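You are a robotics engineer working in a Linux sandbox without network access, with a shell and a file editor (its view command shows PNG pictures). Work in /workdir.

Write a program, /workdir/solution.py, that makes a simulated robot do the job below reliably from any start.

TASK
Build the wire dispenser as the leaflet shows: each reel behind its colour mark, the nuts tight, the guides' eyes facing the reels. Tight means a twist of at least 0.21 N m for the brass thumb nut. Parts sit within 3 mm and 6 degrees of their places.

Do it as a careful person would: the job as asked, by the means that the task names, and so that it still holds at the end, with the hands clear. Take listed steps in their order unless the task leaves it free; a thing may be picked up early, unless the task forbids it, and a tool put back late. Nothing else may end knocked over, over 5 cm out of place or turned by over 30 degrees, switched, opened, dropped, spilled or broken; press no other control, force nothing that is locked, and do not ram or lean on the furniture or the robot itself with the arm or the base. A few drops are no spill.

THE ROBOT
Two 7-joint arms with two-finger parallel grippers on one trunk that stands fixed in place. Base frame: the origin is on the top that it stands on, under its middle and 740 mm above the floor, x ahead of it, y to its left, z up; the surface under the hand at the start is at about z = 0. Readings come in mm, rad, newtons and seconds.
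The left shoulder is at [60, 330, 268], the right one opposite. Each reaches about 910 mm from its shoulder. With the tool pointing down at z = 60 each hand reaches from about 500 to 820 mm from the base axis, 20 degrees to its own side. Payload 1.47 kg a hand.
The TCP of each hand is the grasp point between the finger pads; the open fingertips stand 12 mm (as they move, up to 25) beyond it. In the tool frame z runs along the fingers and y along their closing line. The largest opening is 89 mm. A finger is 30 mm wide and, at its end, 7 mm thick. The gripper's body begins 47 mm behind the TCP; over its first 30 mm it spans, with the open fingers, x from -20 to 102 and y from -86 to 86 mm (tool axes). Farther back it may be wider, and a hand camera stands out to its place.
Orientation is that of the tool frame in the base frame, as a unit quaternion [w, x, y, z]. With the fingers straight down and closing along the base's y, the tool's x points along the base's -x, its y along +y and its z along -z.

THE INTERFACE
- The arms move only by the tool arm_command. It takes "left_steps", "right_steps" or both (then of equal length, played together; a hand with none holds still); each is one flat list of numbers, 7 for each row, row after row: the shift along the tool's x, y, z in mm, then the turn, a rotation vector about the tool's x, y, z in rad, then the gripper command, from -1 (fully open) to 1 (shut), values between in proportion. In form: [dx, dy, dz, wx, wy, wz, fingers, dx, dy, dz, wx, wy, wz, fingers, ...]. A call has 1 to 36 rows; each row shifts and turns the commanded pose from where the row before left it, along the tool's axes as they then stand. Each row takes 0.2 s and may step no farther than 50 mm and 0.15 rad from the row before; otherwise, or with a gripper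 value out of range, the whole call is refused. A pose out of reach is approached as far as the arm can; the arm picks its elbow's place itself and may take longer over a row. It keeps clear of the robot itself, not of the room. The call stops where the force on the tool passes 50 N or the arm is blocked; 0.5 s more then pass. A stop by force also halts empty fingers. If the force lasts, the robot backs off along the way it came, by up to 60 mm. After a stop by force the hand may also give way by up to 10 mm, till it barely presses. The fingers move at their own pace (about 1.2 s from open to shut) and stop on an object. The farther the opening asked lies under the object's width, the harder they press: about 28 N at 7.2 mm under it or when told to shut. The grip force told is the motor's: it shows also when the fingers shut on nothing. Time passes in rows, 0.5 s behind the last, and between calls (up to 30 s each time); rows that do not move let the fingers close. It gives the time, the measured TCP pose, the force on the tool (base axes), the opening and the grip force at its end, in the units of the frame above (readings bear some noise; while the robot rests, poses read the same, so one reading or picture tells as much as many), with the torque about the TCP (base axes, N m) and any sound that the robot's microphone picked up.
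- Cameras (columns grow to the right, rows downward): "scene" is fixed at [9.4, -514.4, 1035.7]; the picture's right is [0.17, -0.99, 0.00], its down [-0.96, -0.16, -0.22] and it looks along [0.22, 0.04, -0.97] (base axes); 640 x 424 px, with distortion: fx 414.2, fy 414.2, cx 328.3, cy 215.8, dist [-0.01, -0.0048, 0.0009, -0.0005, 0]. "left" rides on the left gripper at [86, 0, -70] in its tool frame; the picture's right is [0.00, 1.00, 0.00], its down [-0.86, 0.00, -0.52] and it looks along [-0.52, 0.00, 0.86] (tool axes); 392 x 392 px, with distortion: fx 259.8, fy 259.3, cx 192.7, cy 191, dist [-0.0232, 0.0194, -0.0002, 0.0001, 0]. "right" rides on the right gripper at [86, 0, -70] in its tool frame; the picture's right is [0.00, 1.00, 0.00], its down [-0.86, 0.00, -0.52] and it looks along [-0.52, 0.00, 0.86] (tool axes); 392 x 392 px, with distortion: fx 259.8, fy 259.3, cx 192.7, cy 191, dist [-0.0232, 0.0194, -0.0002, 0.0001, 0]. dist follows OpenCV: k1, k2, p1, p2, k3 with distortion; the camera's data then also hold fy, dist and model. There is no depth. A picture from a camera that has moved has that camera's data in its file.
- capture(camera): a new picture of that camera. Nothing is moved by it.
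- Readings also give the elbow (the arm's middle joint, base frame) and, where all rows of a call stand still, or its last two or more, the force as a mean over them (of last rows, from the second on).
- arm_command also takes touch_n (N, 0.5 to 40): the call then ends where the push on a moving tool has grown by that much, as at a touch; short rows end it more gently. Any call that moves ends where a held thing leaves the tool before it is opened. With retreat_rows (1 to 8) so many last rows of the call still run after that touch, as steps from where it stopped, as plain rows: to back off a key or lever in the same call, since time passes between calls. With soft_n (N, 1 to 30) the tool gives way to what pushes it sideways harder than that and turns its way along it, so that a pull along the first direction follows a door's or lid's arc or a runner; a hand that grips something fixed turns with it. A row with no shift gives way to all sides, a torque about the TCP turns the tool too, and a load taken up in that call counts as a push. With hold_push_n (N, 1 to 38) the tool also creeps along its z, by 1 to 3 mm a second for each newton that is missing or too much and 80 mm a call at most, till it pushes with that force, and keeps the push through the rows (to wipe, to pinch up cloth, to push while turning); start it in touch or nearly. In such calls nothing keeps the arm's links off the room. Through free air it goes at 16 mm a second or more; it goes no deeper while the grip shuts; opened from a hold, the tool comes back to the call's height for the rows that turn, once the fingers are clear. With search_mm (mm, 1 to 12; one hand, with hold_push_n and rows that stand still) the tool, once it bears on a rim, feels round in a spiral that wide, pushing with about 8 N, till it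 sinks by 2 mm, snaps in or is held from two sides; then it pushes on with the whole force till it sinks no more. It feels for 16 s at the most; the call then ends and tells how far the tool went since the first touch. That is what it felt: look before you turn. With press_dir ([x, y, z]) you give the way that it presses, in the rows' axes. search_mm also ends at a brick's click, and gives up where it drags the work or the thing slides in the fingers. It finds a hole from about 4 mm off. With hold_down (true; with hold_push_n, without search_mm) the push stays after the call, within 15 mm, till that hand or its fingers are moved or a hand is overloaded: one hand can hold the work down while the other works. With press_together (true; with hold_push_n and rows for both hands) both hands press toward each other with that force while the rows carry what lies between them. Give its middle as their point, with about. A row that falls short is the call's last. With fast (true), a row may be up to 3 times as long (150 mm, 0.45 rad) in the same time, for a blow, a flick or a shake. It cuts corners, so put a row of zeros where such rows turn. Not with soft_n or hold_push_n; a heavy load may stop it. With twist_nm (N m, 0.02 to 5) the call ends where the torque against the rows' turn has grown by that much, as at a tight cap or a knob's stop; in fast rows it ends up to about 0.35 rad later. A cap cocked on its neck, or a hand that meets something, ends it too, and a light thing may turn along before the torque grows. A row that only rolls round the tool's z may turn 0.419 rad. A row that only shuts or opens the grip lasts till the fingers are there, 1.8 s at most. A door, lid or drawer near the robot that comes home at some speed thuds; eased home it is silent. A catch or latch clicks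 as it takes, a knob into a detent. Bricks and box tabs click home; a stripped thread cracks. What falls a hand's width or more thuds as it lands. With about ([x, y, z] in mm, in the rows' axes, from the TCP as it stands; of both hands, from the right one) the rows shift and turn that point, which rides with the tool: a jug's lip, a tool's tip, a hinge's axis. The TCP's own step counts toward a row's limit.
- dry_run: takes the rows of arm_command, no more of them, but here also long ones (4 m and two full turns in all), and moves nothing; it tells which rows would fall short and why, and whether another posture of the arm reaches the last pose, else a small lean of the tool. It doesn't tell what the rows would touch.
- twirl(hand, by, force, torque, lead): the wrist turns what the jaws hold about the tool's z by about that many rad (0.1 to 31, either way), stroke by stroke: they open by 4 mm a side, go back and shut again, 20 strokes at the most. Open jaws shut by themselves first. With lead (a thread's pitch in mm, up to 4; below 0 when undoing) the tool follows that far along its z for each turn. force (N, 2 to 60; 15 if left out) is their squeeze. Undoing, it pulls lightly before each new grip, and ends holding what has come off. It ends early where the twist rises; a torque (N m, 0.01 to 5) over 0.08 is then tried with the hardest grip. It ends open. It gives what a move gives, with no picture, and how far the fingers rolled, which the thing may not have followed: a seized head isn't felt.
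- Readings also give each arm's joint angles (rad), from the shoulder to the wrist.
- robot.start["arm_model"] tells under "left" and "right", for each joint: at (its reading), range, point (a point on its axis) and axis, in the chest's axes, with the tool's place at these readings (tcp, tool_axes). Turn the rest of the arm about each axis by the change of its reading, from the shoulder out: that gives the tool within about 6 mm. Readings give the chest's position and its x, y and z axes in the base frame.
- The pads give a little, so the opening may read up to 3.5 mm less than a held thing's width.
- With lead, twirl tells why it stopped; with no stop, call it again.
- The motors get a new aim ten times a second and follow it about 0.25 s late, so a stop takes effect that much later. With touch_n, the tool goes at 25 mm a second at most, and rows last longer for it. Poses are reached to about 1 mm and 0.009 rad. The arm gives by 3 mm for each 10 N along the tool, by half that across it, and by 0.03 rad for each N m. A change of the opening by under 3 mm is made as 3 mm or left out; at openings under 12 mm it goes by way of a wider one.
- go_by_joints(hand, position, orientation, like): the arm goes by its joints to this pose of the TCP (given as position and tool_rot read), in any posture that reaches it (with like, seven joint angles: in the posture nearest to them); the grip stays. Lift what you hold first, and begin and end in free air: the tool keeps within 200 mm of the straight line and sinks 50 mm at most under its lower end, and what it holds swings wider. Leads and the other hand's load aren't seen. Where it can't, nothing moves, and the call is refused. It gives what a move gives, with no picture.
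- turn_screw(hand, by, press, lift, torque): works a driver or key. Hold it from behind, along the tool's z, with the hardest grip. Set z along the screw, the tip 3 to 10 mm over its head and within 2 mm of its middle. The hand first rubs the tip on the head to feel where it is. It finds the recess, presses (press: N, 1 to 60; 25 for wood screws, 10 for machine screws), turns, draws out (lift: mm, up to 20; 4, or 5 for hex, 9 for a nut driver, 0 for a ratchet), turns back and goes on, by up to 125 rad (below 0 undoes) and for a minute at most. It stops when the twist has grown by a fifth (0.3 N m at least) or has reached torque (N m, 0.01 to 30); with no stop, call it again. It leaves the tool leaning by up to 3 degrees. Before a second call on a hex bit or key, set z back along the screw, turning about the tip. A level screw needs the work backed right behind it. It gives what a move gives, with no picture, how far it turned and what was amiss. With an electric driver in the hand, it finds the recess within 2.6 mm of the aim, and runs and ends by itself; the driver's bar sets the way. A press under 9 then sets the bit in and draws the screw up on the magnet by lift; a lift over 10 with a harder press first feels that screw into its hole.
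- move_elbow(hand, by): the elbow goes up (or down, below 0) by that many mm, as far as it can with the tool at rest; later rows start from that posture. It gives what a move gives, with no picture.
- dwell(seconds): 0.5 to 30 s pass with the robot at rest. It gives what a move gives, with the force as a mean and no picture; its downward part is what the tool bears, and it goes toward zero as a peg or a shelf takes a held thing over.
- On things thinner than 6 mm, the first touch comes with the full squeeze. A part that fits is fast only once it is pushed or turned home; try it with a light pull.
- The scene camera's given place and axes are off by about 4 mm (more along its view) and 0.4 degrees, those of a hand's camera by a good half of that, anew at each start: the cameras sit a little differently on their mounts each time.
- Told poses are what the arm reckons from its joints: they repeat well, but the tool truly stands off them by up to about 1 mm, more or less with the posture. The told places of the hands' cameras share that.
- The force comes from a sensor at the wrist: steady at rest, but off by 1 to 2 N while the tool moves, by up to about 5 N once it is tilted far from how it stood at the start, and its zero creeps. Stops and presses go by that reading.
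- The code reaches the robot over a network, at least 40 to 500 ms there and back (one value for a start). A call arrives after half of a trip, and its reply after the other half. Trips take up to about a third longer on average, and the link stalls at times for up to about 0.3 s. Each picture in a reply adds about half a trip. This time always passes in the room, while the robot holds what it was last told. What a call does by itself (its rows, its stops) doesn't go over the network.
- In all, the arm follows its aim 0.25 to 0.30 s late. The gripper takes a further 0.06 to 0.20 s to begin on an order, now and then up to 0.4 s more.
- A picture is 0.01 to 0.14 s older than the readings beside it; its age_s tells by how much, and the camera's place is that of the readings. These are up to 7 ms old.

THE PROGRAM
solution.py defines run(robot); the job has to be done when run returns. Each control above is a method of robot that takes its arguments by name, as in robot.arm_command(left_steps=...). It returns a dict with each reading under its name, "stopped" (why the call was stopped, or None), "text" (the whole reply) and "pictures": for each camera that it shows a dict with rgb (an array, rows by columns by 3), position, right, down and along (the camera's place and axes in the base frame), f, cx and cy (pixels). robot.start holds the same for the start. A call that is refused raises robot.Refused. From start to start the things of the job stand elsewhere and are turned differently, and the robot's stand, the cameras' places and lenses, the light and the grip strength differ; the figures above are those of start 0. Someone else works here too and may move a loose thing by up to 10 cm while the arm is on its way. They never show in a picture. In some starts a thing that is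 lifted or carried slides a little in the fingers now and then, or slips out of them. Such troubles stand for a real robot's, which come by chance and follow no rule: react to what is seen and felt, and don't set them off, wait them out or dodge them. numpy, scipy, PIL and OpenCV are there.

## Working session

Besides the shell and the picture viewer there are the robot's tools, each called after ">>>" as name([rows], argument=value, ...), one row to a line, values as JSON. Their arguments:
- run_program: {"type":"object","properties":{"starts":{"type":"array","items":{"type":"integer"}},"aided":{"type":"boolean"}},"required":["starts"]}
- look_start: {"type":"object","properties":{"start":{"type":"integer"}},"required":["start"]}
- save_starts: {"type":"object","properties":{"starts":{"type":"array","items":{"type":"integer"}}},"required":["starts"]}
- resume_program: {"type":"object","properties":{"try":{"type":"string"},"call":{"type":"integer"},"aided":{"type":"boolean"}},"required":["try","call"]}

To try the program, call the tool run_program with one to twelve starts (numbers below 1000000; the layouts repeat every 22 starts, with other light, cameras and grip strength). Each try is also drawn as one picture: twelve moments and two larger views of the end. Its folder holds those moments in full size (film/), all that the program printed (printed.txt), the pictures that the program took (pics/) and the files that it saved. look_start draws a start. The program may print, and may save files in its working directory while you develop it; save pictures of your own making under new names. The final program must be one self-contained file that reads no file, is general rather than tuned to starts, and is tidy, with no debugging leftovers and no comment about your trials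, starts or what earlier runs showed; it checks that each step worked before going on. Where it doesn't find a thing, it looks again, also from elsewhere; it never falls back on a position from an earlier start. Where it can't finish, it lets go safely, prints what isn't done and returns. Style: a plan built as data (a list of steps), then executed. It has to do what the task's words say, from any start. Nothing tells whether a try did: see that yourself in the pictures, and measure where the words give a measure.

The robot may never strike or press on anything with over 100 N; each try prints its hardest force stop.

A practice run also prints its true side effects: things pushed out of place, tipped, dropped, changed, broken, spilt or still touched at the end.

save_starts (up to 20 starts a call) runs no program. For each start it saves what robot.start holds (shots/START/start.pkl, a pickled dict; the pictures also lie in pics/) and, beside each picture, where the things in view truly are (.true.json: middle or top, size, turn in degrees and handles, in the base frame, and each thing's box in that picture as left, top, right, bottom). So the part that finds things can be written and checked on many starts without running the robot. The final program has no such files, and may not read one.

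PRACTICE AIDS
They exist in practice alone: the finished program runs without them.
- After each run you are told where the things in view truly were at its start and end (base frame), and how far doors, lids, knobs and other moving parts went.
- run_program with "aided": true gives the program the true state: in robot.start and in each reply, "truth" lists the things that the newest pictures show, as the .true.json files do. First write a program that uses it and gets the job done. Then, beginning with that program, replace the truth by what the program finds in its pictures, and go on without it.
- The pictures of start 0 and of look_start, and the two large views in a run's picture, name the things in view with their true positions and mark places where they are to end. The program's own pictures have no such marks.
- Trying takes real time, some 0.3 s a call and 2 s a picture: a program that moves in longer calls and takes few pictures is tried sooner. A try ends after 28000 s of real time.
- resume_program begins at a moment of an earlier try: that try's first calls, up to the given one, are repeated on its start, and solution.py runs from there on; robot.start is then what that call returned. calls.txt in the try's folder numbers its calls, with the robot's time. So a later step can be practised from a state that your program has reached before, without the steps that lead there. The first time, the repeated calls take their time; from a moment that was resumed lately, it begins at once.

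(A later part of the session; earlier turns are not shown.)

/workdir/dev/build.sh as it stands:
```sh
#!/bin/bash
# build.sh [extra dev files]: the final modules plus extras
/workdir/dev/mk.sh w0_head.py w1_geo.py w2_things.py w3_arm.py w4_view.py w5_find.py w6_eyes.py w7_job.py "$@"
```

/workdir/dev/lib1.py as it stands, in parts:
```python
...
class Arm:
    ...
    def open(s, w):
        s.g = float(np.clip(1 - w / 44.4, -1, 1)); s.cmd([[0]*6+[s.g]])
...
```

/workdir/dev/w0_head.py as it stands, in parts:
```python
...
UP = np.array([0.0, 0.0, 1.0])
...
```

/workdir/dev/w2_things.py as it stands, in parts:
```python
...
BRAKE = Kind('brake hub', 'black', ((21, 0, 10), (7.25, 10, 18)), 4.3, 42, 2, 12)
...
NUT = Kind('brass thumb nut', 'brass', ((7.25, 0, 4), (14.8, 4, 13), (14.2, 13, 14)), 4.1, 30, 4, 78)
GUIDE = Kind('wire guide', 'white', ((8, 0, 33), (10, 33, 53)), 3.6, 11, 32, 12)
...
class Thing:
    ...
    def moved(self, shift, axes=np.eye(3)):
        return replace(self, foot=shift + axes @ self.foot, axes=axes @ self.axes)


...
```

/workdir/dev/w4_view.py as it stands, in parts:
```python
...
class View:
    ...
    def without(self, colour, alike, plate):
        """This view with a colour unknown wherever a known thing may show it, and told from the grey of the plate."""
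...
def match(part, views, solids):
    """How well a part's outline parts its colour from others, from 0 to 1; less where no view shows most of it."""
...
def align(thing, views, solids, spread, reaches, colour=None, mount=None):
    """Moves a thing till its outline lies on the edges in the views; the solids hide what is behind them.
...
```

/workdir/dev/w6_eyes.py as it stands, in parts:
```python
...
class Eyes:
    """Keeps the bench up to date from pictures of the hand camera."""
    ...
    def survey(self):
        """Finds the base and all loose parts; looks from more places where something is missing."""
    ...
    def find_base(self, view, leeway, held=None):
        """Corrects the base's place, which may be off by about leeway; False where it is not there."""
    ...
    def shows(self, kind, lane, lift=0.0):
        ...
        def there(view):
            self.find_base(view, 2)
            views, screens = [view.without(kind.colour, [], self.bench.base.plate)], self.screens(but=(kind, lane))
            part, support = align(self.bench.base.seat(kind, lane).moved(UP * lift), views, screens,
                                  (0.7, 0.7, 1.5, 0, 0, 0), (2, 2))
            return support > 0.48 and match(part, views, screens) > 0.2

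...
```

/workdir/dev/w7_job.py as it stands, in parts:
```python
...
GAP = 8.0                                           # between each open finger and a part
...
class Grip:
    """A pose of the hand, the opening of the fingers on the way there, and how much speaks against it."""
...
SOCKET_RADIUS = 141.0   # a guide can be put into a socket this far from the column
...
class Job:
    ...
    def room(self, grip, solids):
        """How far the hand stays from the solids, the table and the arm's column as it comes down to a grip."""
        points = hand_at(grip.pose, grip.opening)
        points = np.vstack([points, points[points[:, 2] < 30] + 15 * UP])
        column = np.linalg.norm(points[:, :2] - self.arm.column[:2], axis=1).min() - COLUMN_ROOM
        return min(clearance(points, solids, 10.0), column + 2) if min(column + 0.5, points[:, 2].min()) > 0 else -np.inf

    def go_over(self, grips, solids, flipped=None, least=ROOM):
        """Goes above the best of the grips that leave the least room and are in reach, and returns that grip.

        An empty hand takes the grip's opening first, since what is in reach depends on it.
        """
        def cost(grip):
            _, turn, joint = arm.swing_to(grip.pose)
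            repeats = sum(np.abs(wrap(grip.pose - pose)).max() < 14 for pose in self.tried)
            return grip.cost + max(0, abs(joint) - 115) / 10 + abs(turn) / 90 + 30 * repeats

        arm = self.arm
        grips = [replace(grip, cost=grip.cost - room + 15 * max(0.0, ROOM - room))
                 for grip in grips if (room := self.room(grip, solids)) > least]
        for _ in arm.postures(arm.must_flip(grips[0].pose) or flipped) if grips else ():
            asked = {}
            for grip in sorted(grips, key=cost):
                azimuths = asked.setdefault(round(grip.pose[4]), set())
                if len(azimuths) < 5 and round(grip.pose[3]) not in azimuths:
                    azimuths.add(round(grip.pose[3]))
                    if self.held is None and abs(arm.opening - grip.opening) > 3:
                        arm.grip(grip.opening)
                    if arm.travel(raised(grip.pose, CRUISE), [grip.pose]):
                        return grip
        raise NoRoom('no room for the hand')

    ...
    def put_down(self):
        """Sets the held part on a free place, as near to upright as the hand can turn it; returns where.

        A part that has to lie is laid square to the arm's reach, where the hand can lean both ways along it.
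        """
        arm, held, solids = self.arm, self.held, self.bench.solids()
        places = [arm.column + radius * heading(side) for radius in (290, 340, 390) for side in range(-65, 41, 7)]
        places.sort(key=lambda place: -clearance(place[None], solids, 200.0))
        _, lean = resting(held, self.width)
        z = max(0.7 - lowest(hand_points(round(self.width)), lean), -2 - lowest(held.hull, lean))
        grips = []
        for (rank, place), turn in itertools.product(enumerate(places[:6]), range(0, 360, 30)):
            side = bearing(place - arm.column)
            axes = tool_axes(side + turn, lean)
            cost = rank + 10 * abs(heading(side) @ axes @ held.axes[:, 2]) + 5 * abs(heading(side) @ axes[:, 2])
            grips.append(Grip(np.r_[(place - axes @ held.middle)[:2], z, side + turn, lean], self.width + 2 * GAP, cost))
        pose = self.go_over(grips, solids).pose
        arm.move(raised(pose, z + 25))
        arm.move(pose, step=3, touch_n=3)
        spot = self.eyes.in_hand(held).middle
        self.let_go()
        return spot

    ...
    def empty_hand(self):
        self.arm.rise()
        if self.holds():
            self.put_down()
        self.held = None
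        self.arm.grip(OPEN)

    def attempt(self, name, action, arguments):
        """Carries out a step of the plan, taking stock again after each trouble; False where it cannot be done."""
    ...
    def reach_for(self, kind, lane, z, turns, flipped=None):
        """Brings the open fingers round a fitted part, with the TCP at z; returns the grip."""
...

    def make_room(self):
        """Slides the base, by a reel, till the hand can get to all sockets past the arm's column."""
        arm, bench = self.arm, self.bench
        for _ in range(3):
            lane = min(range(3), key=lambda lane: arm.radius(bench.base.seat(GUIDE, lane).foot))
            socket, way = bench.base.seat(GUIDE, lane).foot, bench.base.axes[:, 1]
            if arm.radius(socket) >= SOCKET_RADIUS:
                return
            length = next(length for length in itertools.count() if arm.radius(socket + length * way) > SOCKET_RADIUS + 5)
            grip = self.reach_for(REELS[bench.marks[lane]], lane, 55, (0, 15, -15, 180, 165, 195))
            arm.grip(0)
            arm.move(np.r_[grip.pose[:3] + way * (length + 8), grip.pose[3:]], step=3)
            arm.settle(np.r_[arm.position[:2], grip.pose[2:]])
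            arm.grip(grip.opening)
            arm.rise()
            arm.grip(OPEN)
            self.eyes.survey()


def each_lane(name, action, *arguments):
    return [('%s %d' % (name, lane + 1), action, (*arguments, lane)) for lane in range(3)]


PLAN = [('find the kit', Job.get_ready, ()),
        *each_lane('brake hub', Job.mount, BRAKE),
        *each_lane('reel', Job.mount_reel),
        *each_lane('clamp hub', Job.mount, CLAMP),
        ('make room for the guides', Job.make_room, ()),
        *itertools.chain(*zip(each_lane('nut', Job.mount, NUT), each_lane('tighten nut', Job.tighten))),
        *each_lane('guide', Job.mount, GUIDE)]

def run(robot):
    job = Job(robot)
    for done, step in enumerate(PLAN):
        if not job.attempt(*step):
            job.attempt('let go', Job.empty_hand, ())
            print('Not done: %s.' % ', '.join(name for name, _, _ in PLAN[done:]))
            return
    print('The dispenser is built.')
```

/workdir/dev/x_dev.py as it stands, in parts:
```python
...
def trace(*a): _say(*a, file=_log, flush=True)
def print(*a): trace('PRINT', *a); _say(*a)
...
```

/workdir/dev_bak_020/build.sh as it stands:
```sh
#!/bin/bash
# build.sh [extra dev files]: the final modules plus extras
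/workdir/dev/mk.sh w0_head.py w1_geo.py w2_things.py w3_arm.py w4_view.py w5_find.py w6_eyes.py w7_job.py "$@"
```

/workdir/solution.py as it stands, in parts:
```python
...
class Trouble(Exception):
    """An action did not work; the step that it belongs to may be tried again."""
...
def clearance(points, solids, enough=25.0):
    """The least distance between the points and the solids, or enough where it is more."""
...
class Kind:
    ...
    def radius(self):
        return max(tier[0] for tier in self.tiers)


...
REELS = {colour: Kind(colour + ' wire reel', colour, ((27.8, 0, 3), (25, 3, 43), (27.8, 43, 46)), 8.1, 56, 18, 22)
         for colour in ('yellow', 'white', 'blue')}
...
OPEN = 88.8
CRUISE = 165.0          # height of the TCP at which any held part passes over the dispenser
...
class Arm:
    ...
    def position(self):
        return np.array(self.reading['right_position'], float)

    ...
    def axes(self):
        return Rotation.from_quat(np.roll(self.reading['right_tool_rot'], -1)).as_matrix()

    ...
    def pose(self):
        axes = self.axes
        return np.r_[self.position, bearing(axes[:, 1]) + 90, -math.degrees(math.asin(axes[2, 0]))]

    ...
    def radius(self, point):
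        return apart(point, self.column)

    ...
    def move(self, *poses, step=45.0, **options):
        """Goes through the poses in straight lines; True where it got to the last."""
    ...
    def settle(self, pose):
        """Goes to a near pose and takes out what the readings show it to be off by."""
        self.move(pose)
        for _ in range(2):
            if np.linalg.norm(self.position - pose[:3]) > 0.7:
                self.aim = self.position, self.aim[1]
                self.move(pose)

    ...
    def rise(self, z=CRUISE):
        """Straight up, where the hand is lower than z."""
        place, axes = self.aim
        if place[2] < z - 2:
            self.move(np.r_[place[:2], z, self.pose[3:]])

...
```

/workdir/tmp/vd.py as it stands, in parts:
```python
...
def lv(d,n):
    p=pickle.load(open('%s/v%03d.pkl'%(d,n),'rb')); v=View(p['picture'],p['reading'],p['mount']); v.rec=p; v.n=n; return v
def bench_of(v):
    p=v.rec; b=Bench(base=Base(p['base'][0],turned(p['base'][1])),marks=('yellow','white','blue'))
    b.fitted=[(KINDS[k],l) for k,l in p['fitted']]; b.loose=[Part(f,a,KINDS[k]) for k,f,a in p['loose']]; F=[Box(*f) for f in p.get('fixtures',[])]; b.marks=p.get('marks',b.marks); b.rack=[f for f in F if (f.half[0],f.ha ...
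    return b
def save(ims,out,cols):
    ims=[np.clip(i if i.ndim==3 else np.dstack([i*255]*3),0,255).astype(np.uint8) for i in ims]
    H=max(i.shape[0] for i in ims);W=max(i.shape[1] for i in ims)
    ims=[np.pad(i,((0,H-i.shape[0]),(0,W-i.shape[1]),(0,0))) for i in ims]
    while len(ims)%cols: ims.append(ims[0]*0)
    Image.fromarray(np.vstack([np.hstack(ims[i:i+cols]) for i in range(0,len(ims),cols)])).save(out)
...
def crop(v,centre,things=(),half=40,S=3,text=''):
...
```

```bash
cd /workdir && sed -i 's/abs(arm.opening - grip.opening) > 3:/abs(arm.opening - grip.opening) > 1.5:/' dev/w7_job.py && python - <<'E'
import glob,re,collections,numpy as np
C=collections.defaultdict(list); B=collections.defaultdict(list); K=collections.defaultdict(list)
for f in sorted(glob.glob('/workdir/runs/02[2-4]_start*/trace.txt')):
    for l in open(f):
        m=re.match(r'\s+shows (.*?) (\d)(?: ([\d.]+))? -> (\w+) v(\d+) q (\S+) (\S+)',l)
        if m and m[4]=='True': C[m[1]+' '+str(m[3])].append((float(m[6]),float(m[7]),f[14:25],m[5]))
        m=re.match(r'\s+find_base v(\d+) (\d).*-> (\w+) <.*q (\S+)',l)
        if m: B[m[2]].append((float(m[4]),f[14:25],m[1]))
        m=re.match(r'\s+confirm <(.*?) \[.*-> True v(\d+) q (\S+) (\S+)',l)
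        if m: K[m[1]].append((round((float(m[3])*float(m[4]))**.5,2),f[14:25],m[2]))
for k,v in C.items(): print(k,len(v),'support',sorted(v)[:3],'match',[x[1:] for x in sorted(v,key=lambda x:x[1])[:3]])
for k,v in B.items(): print('base',k,len(v),sorted(v)[:6])
for k,v in K.items(): print('confirm',k,len(v),sorted(v)[:4])
E
grep -h -A2 "tighten nut 1" runs/024_start6[134]/trace.txt | cut -c1-200; grep -A9 "== tighten nut 2" runs/024_start61/trace.txt | cut -c1-230
```

```text
brake hub 0.00 66 support [(0.66, 0.63, '023_start55', '19'), (0.68, 0.55, '024_start70', '14'), (0.7, 0.41, '022_start44', '14')] match [(0.24, '024_start62', '14'), (0.26, '023_start59', '28'), (0.33, '023_start54', '51')]
yellow wire reel 0.00 22 support [(0.87, 0.84, '024_start62', '29'), (0.88, 0.93, '023_start60', '69'), (0.89, 0.93, '022_start46', '42')] match [(0.78, '024_start61', '29'), (0.84, '024_start62', '29'), (0.84, '024_start71', '29')]
white wire reel 0.00 22 support [(0.84, 0.88, '024_start80', '34'), (0.9, 0.85, '024_start71', '34'), (0.91, 0.74, '024_start69', '45')] match [(0.36, '024_start63', '34'), (0.74, '024_start69', '45'), (0.77, '023_start54', '109')]
blue wire reel 0.00 21 support [(0.83, 0.91, '022_start46', '52'), (0.92, 0.92, '023_start59', '73'), (0.92, 0.94, '024_start68', '50')] match [(0.89, '023_start54', '114'), (0.9, '024_start61', '39'), (0.91, '022_start46', '52')]
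clamp hub 0.00 62 support [(0.79, 0.97, '022_start51', '61'), (0.79, 0.97, '023_start55', '107'), (0.79, 0.98, '024_start64', '44')] match [(0.96, '024_start65', '44'), (0.97, '022_start51', '61'), (0.97, '023_start53', '116')]
brass thumb nut 0.00 25 support [(0.81, 0.73, '023_start59', '117'), (0.84, 0.96, '023_start57', '104'), (0.87, 0.69, '023_start57', '94')] match [(0.67, '023_start54', '155'), (0.68, '022_start44', '99'), (0.69, '023_start57', '94')]
wire guide 0.00 54 support [(0.6, 0.78, '022_start46', '106'), (0.62, 0.92, '024_start66', '87'), (0.67, 0.73, '022_start46', '111')] match [(0.31, '024_start63', '77'), (0.43, '024_start63', '82'), (0.56, '024_start67', '83')]
brass thumb nut 7.00 33 support [(0.79, 0.98, '024_start61', '71'), (0.82, 0.77, '024_start61', '65'), (0.82, 0.97, '024_start70', '86')] match [(0.56, '024_start70', '74'), (0.61, '024_start63', '65'), (0.7, '024_start61', '59')]
brass thumb nut None 33 support [(0.55, 0.92, '024_start70', '87'), (0.61, 0.81, '024_start61', '66'), (0.63, 0.98, '024_start61', '72')] match [(0.54, '024_start70', '75'), (0.55, '024_start61', '60'), (0.56, '024_start63', '60')]
base 3 310 [(0.87, '023_start56', '152'), (0.88, '024_start67', '63'), (0.89, '024_start63', '52'), (0.89, '024_start69', '73'), (0.9, '023_start55', '105'), (0.9, '023_start56', '137')]
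base 1 318 [(0.79, '022_start44', '45'), (0.79, '022_start46', '100'), (0.82, '023_start55', '106'), (0.82, '024_start67', '13'), (0.82, '024_start67', '44'), (0.85, '022_start46', '36')]
base 2 414 [(0.8, '023_start57', '118'), (0.8, '024_start80', '64'), (0.82, '022_start46', '52'), (0.83, '024_start63', '29'), (0.83, '024_start64', '64'), (0.83, '024_start67', '66')]
confirm brake hub 162 [(0.56, '023_start59', '25'), (0.61, '023_start53', '52'), (0.68, '023_start53', '51'), (0.75, '023_start60', '50')]
confirm yellow wire reel 48 [(0.77, '024_start61', '26'), (0.77, '024_start62', '26'), (0.78, '022_start44', '48'), (0.79, '022_start46', '39')]
confirm white wire reel 48 [(0.65, '024_start69', '42'), (0.7, '023_start54', '106'), (0.7, '023_start60', '71'), (0.72, '024_start61', '31')]
confirm blue wire reel 60 [(0.84, '023_start53', '87'), (0.85, '022_start46', '49'), (0.87, '024_start62', '36'), (0.87, '024_start62', '50')]
confirm clamp hub 138 [(0.92, '024_start64', '50'), (0.93, '024_start61', '40'), (0.93, '024_start61', '45'), (0.94, '022_start44', '72')]
confirm brass thumb nut 129 [(0.72, '023_start59', '96'), (0.75, '024_start70', '70'), (0.8, '023_start56', '131'), (0.83, '024_start70', '71')]
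confirm wire guide 116 [(0.73, '022_start46', '98'), (0.73, '023_start60', '194'), (0.76, '022_start46', '103'), (0.78, '022_start46', '108')]
== tighten nut 1 t 488.0 call 357
  go_over False -> <[ 274.5 -368.8  111.2  249.4    0.0] open 46 cost -10> [-0.1 -0.9 -0.1  2.9 -0.1  1.1  1.8]
   call 364 twirl [ 273.6 -369.5  108.3] fingers rolled: 14.992
--
== tighten nut 1 t 456.7 call 332
  go_over False -> <[ 279.5 -350.4  111.2  251.6    0.0] open 46 cost -10> [-0.0 -0.9 -0.1  2.9 -0.1  1.1  1.9]
   call 340 twirl [ 279.8 -350.2  107.0] fingers rolled: 14.992
--
== tighten nut 1 t 572.0 call 367
  go_over False -> <[ 274.4 -284.0  111.2   -0.8    0.0] open 46 cost -10> [ 0.3 -0.9 -0.1  2.9 -0.1  1.1  0.3]
   call 374 twirl [ 274.1 -285.1  107.8] fingers rolled: 14.992
== tighten nut 2 t 714.9 call 401
  go_over False -> <[ 265.9 -456.3  111.2  249.4    0.0] open 46 cost -10> [-0.6 -0.8  0.1  2.9  0.1  1.1  1.3]
   call 411 twirl [ 265.0 -456.2  108.2] fingers rolled: 14.992
   call 413 twirl [ 265.7 -456.3  107.4] fingers rolled: 14.992
   call 416 twirl [ 265.0 -455.6  109.4] fingers rolled: 7.976 | stopped: the twist at the wrist rose to the torque asked for
   call 418 twirl [ 265.3 -455.2  110.8] fingers rolled: 0.017 | stopped: the twist at the wrist rose to the torque asked for
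  find_base v66 2 -> True <base [ 238.0 -453.7] -95.5> q 0.98
  shows brass thumb nut 1 -> True v66 q 0.61 0.81
== nut 3 t 907.5 call 421
  go_over False -> <[ 242.7 -729.7   28.7  270.0    0.0] open 46 cost -10> [-1.0 -0.0 -0.1  2.3  0.0  0.9  0.4]
```

```bash
cd /workdir && cat > tmp/t32.py <<'E'
import os; os.environ['MODS']='w0_head w1_geo w2_things w3_arm w4_view w5_find w6_eyes w7_job'
exec(open('/workdir/tmp/vd.py').read())
class A: column=np.array([60.,-330,0])
ims=[]
for d,n,k,lane in (('024_start70',87,NUT,2),('024_start61',66,NUT,1),('024_start61',72,NUT,2),('024_start62',14,BRAKE,0),('024_start63',77,GUIDE,0),('024_start66',87,GUIDE,1)):
    v=lv('runs/'+d,n); b=bench_of(v); e=Eyes(A,b); e.find_base(v,2)
    views, screens = [v.without(k.colour, [], b.base.plate)], e.screens(but=(k, lane))
    seat=b.base.seat(k, lane)
    part, support = align(seat, views, screens,(0.7, 0.7, 1.5, 0, 0, 0), (2, 2))
    print(d,n,part.foot-seat.foot,support,match(part,views,screens))
    ims.append(crop(v,part.middle,[part],half=40,S=5))
save(ims,'tmp/a.png',3)
E
python tmp/t32.py
```

```text
024_start70 87 [-0.1  0.3 -0.6] 0.5528455284552846 0.9213977045444555
024_start61 66 [-0.1  0.3 -0.1] 0.6147540983606558 0.8063352647949668
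024_start61 72 [ 0.   0.4 -0.2] 0.6311475409836066 0.9774757946238798
024_start62 14 [ 0.3 -0.2 -0.4] 0.7314814814814815 0.23860487299905697
024_start63 77 [-0.1  0.2  0.1] 0.825 0.3109905523625657
024_start66 87 [-0.6  0.4 -0.8] 0.625 0.9223619786704459
```

View /workdir/tmp/a.png

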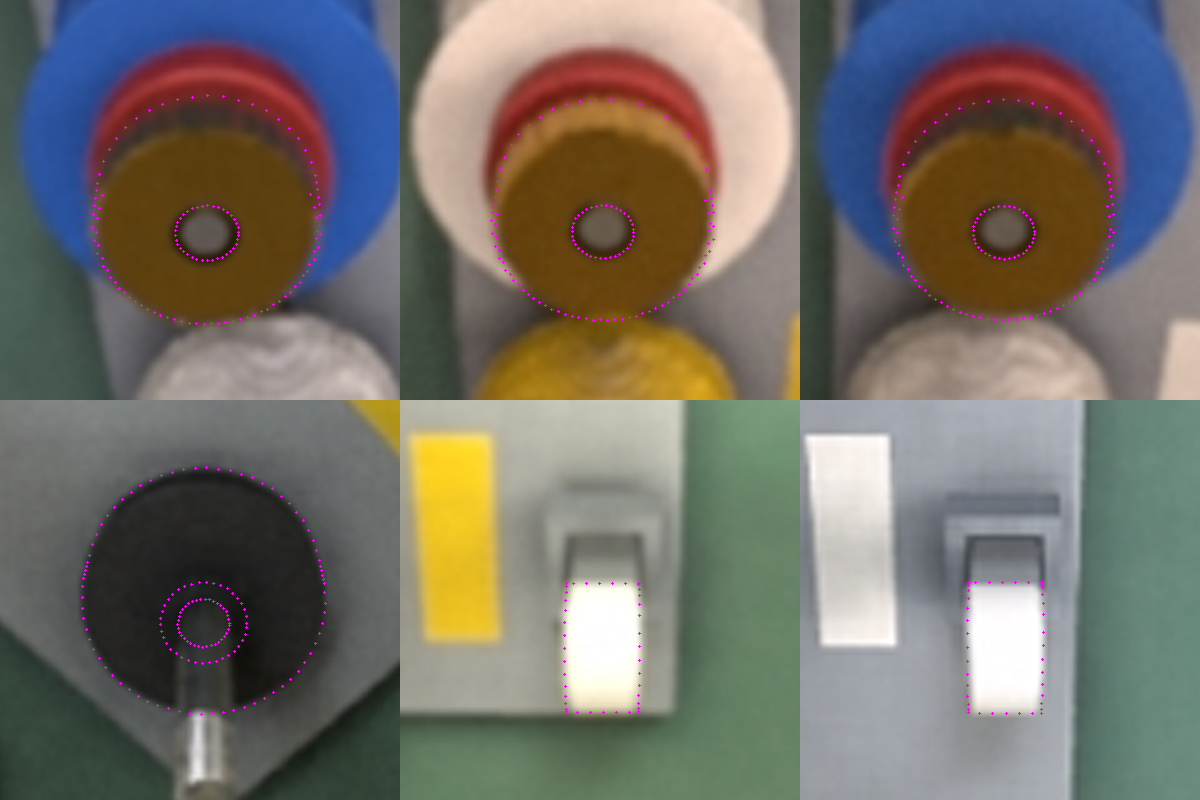

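```bash
cd /workdir && cat > tmp/t33.py <<'E'
import os; os.environ['MODS']='w0_head w1_geo w2_things w3_arm w4_view w5_find w6_eyes w7_job'
exec(open('/workdir/tmp/vd.py').read())
import collections
class A: column=np.array([60.,-330,0])
R=collections.defaultdict(list)
for f in sorted(glob.glob('runs/02[04]_start*/trace.txt')):
    d=os.path.dirname(f)
    for l in open(f):
        m=re.match(r'\s+shows brass thumb nut (\d)(?: ([\d.]+))? -> True v(\d+)',l)
        if not m: continue
        lane=int(m[1]); v=lv(d,int(m[3])); b=bench_of(v); e=Eyes(A,b); e.find_base(v,2)
        views, screens = [v.without(NUT.colour, [], b.base.plate)], e.screens(but=(NUT, lane))
        for lift in (0,3,7):
            part, support = align(b.base.seat(NUT, lane).moved(UP*lift), views, screens,(0.7, 0.7, 1.5, 0, 0, 0), (2, 2))
            R[m[2],lift].append((support,part.foot[2]-78))
np.set_printoptions(precision=2)
for k,v in R.items(): print(k,len(v),np.min(v,0),np.median(v,0),np.max(v,0))
E
python tmp/t33.py
```

```text
('7.00', 0) 42 [ 0.14 -1.43] [0.24 0.86] [0.32 1.92]
('7.00', 3) 42 [0.23 2.65] [0.29 4.03] [0.91 5.65]
('7.00', 7) 42 [0.79 6.21] [0.91 6.7 ] [0.95 7.33]
(None, 0) 42 [ 0.55 -0.9 ] [ 0.77 -0.44] [0.88 0.13]
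(None, 3) 42 [0.54 0.21] [0.68 0.7 ] [0.84 1.65]
(None, 7) 42 [0.2  5.79] [0.29 7.64] [0.41 8.34]
```

```bash
cd /workdir && python - <<'E'
def edit(p,*pairs):
    s=open(p).read()
    for old,new in pairs:
        assert s.count(old)==1,old
        s=s.replace(old,new)
    open(p,'w').write(s)
edit('dev/w6_eyes.py',('support > 0.48 and','support > 0.45 and'))
s=open('dev/w7_job.py').read()
old=s[s.index('    def make_room'):s.index('def each_lane')]
edit('dev/w7_job.py',(old,'''    def make_room(self):
        """Slides the base a little, by a reel, till the hand can get to all sockets past the arm's column."""
        arm, bench = self.arm, self.bench
        for drags in itertools.count():
            lane = min(range(3), key=lambda lane: arm.radius(bench.base.seat(GUIDE, lane).foot))
            socket, way = bench.base.seat(GUIDE, lane).foot, bench.base.axes[:, 1]
            if arm.radius(socket) >= SOCKET_RADIUS:
                return
            if drags == 3:
                raise Trouble('the base does not slide')
            length = next(mm for mm in itertools.count() if arm.radius(socket + mm * way) > SOCKET_RADIUS + 5)
            grip = self.reach_for(REELS[bench.marks[lane]], lane, 55, (0, 15, -15, 180, 165, 195))
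            arm.grip(0)
            arm.move(np.r_[grip.pose[:3] + way * (length + 8), grip.pose[3:]], step=3)
            arm.settle(np.r_[arm.position[:2], grip.pose[2:]])
            arm.grip(grip.opening)
            arm.rise()
            arm.grip(OPEN)
            self.eyes.survey()

    def draw_back(self):
        self.empty_hand()
        self.arm.rise(CRUISE + 60)


'''),("""        *each_lane('guide', Job.mount, GUIDE)]""","""        *each_lane('guide', Job.mount, GUIDE),
        ('draw back', Job.draw_back, ())]"""),
("job.attempt('let go', Job.empty_hand, ())","job.attempt(*PLAN[-1])"),
("name for name, _, _ in PLAN[done:]))","name for name, _, _ in PLAN[done:-1]))"),
("""        return min(clearance(points, solids, 10.0), column + 2) if min(column + 0.5, points[:, 2].min()) > 0 else -np.inf
""","""        if column < -0.5 or points[:, 2].min() < 0:
            return -np.inf
        return min(clearance(points, solids, 10.0), column + 2)
"""),
("""            grips.append(Grip(np.r_[(place - axes @ held.middle)[:2], z, side + turn, lean], self.width + 2 * GAP, cost))
""","""            pose = np.r_[(place - axes @ held.middle)[:2], z, side + turn, lean]
            grips.append(Grip(pose, self.width + 2 * GAP, cost))
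"""))
E
dev/build.sh; awk 'length>120{print FILENAME": "FNR": "length}' solution.py; wc solution.py; python -m pyflakes solution.py 2>&1 | head; sed -n '/^class Job/,$p' solution.py | sed -n '1,110p'
```

```text
 1471  8617 70444 solution.py
python3.13: No module named pyflakes
class Job:
    def __init__(self, robot):
        self.arm, self.bench = Arm(robot), Bench()
        self.eyes = Eyes(self.arm, self.bench)
        self.held = None        # the part in the fingers, in the tool's frame
        self.width = 0.0        # what it measures between them
        self.tried = []         # the poses of grips that are better not used again

    def room(self, grip, solids):
        """How far the hand stays from the solids, the table and the arm's column as it comes down to a grip."""
        points = hand_at(grip.pose, grip.opening)
        points = np.vstack([points, points[points[:, 2] < 30] + 15 * UP])
        column = np.linalg.norm(points[:, :2] - self.arm.column[:2], axis=1).min() - COLUMN_ROOM
        if column < -0.5 or points[:, 2].min() < 0:
            return -np.inf
        return min(clearance(points, solids, 10.0), column + 2)

    def go_over(self, grips, solids, flipped=None, least=ROOM):
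        """Goes above the best of the grips that leave the least room and are in reach, and returns that grip.

        An empty hand takes the grip's opening first, since what is in reach depends on it.
        """
        def cost(grip):
            _, turn, joint = arm.swing_to(grip.pose)
            repeats = sum(np.abs(wrap(grip.pose - pose)).max() < 14 for pose in self.tried)
            return grip.cost + max(0, abs(joint) - 115) / 10 + abs(turn) / 90 + 30 * repeats

        arm = self.arm
        grips = [replace(grip, cost=grip.cost - room + 15 * max(0.0, ROOM - room))
                 for grip in grips if (room := self.room(grip, solids)) > least]
        for _ in arm.postures(arm.must_flip(grips[0].pose) or flipped) if grips else ():
            asked = {}
            for grip in sorted(grips, key=cost):
                azimuths = asked.setdefault(round(grip.pose[4]), set())
                if len(azimuths) < 5 and round(grip.pose[3]) not in azimuths:
                    azimuths.add(round(grip.pose[3]))
                    if self.held is None and abs(arm.opening - grip.opening) > 1.5:
                        arm.grip(grip.opening)
                    if arm.travel(raised(grip.pose, CRUISE), [grip.pose]):
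                        return grip
        raise NoRoom('no room for the hand')

    def come_down(self, grip):
        """Lowers the open fingers to a grip, feeling for anything in their way."""
        if self.arm.move(grip.pose, touch_n=6):
            self.arm.settle(grip.pose)
        elif self.arm.position[2] > grip.pose[2] + 3:
            self.tried.append(grip.pose)
            raise Trouble('the fingers were stopped on their way down')

    def seize(self, part, grip, least, most):
        """Grips a loose part, whose width has to lie between least and most, and lifts it."""
        arm = self.arm
        self.come_down(grip)
        arm.grip(0)
        if not least < arm.opening < most:
            arm.grip(grip.opening)
            raise Trouble('the fingers did not close on the %s' % part.kind.name)
        self.bench.loose.remove(part)
        self.held, self.width = part.moved(-arm.position @ arm.axes, arm.axes.T), arm.opening
        self.held.foot[1] -= (self.held.hull[:, 1].min() + self.held.hull[:, 1].max()) / 2
        arm.move(raised(grip.pose, grip.pose[2] + 20), step=10)
        arm.rise()

    def take(self, part, flipped):
        """Takes a standing part, looking on the way down that it is still there; False where it is hemmed in."""
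        try:
            grip = self.go_over(standing_grips(part), self.bench.solids(but=part), flipped)
        except NoRoom:
            return False
        for _ in range(2):
            if not self.eyes.confirm(part, [self.eyes.look()], 3):
                raise Trouble('the %s is not where it was' % part.kind.name)
            grip = min(standing_grips(part), key=lambda other: np.abs(wrap(other.pose[3:] - grip.pose[3:])).sum())
            self.arm.settle(raised(grip.pose, grip.pose[2] + 45))
        self.seize(part, grip, part.kind.width - 8.5, part.kind.width + 2.5)
        return True

    def pick_up(self, part):
        """Takes a part however it rests, brushing past other things if need be, by a grip not tried before."""
        grip = self.go_over(fallen_grips(part), self.bench.solids(but=part), least=-0.9)
        self.tried.append(grip.pose)
        self.arm.settle(raised(grip.pose, grip.pose[2] + 45))
        self.seize(part, grip, 4, grip.opening - NARROW_GAP)

    def holds(self):
        return self.held is not None and self.arm.opening > max(3, self.width - 8.5)

    def let_go(self):
        self.arm.grip(self.width + 2 * GAP)
        self.held = None
        self.arm.rise()

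    def put_down(self):
        """Sets the held part on a free place, as near to upright as the hand can turn it; returns where.

        A part that has to lie is laid square to the arm's reach, where the hand can lean both ways along it.
        """
        arm, held, solids = self.arm, self.held, self.bench.solids()
        places = [arm.column + radius * heading(side) for radius in (290, 340, 390) for side in range(-65, 41, 7)]
        places.sort(key=lambda place: -clearance(place[None], solids, 200.0))
        _, lean = resting(held, self.width)
        z = max(0.7 - lowest(hand_points(round(self.width)), lean), -2 - lowest(held.hull, lean))
        grips = []
        for (rank, place), turn in itertools.product(enumerate(places[:6]), range(0, 360, 30)):
            side = bearing(place - arm.column)
            axes = tool_axes(side + turn, lean)
            cost = rank + 10 * abs(heading(side) @ axes @ held.axes[:, 2]) + 5 * abs(heading(side) @ axes[:, 2])
            pose = np.r_[(place - axes @ held.middle)[:2], z, side + turn, lean]
            grips.append(Grip(pose, self.width + 2 * GAP, cost))
```

```bash
cd /workdir && dev/build.sh && python -c "
import ast;ast.parse(open('solution.py').read());import solution" && cp solution.py tmp/solution_027.py; rm -rf __pycache__; df -h /workdir | tail -1
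```

```text
/dev/vda        252G  5.4G   76G   7% /
```

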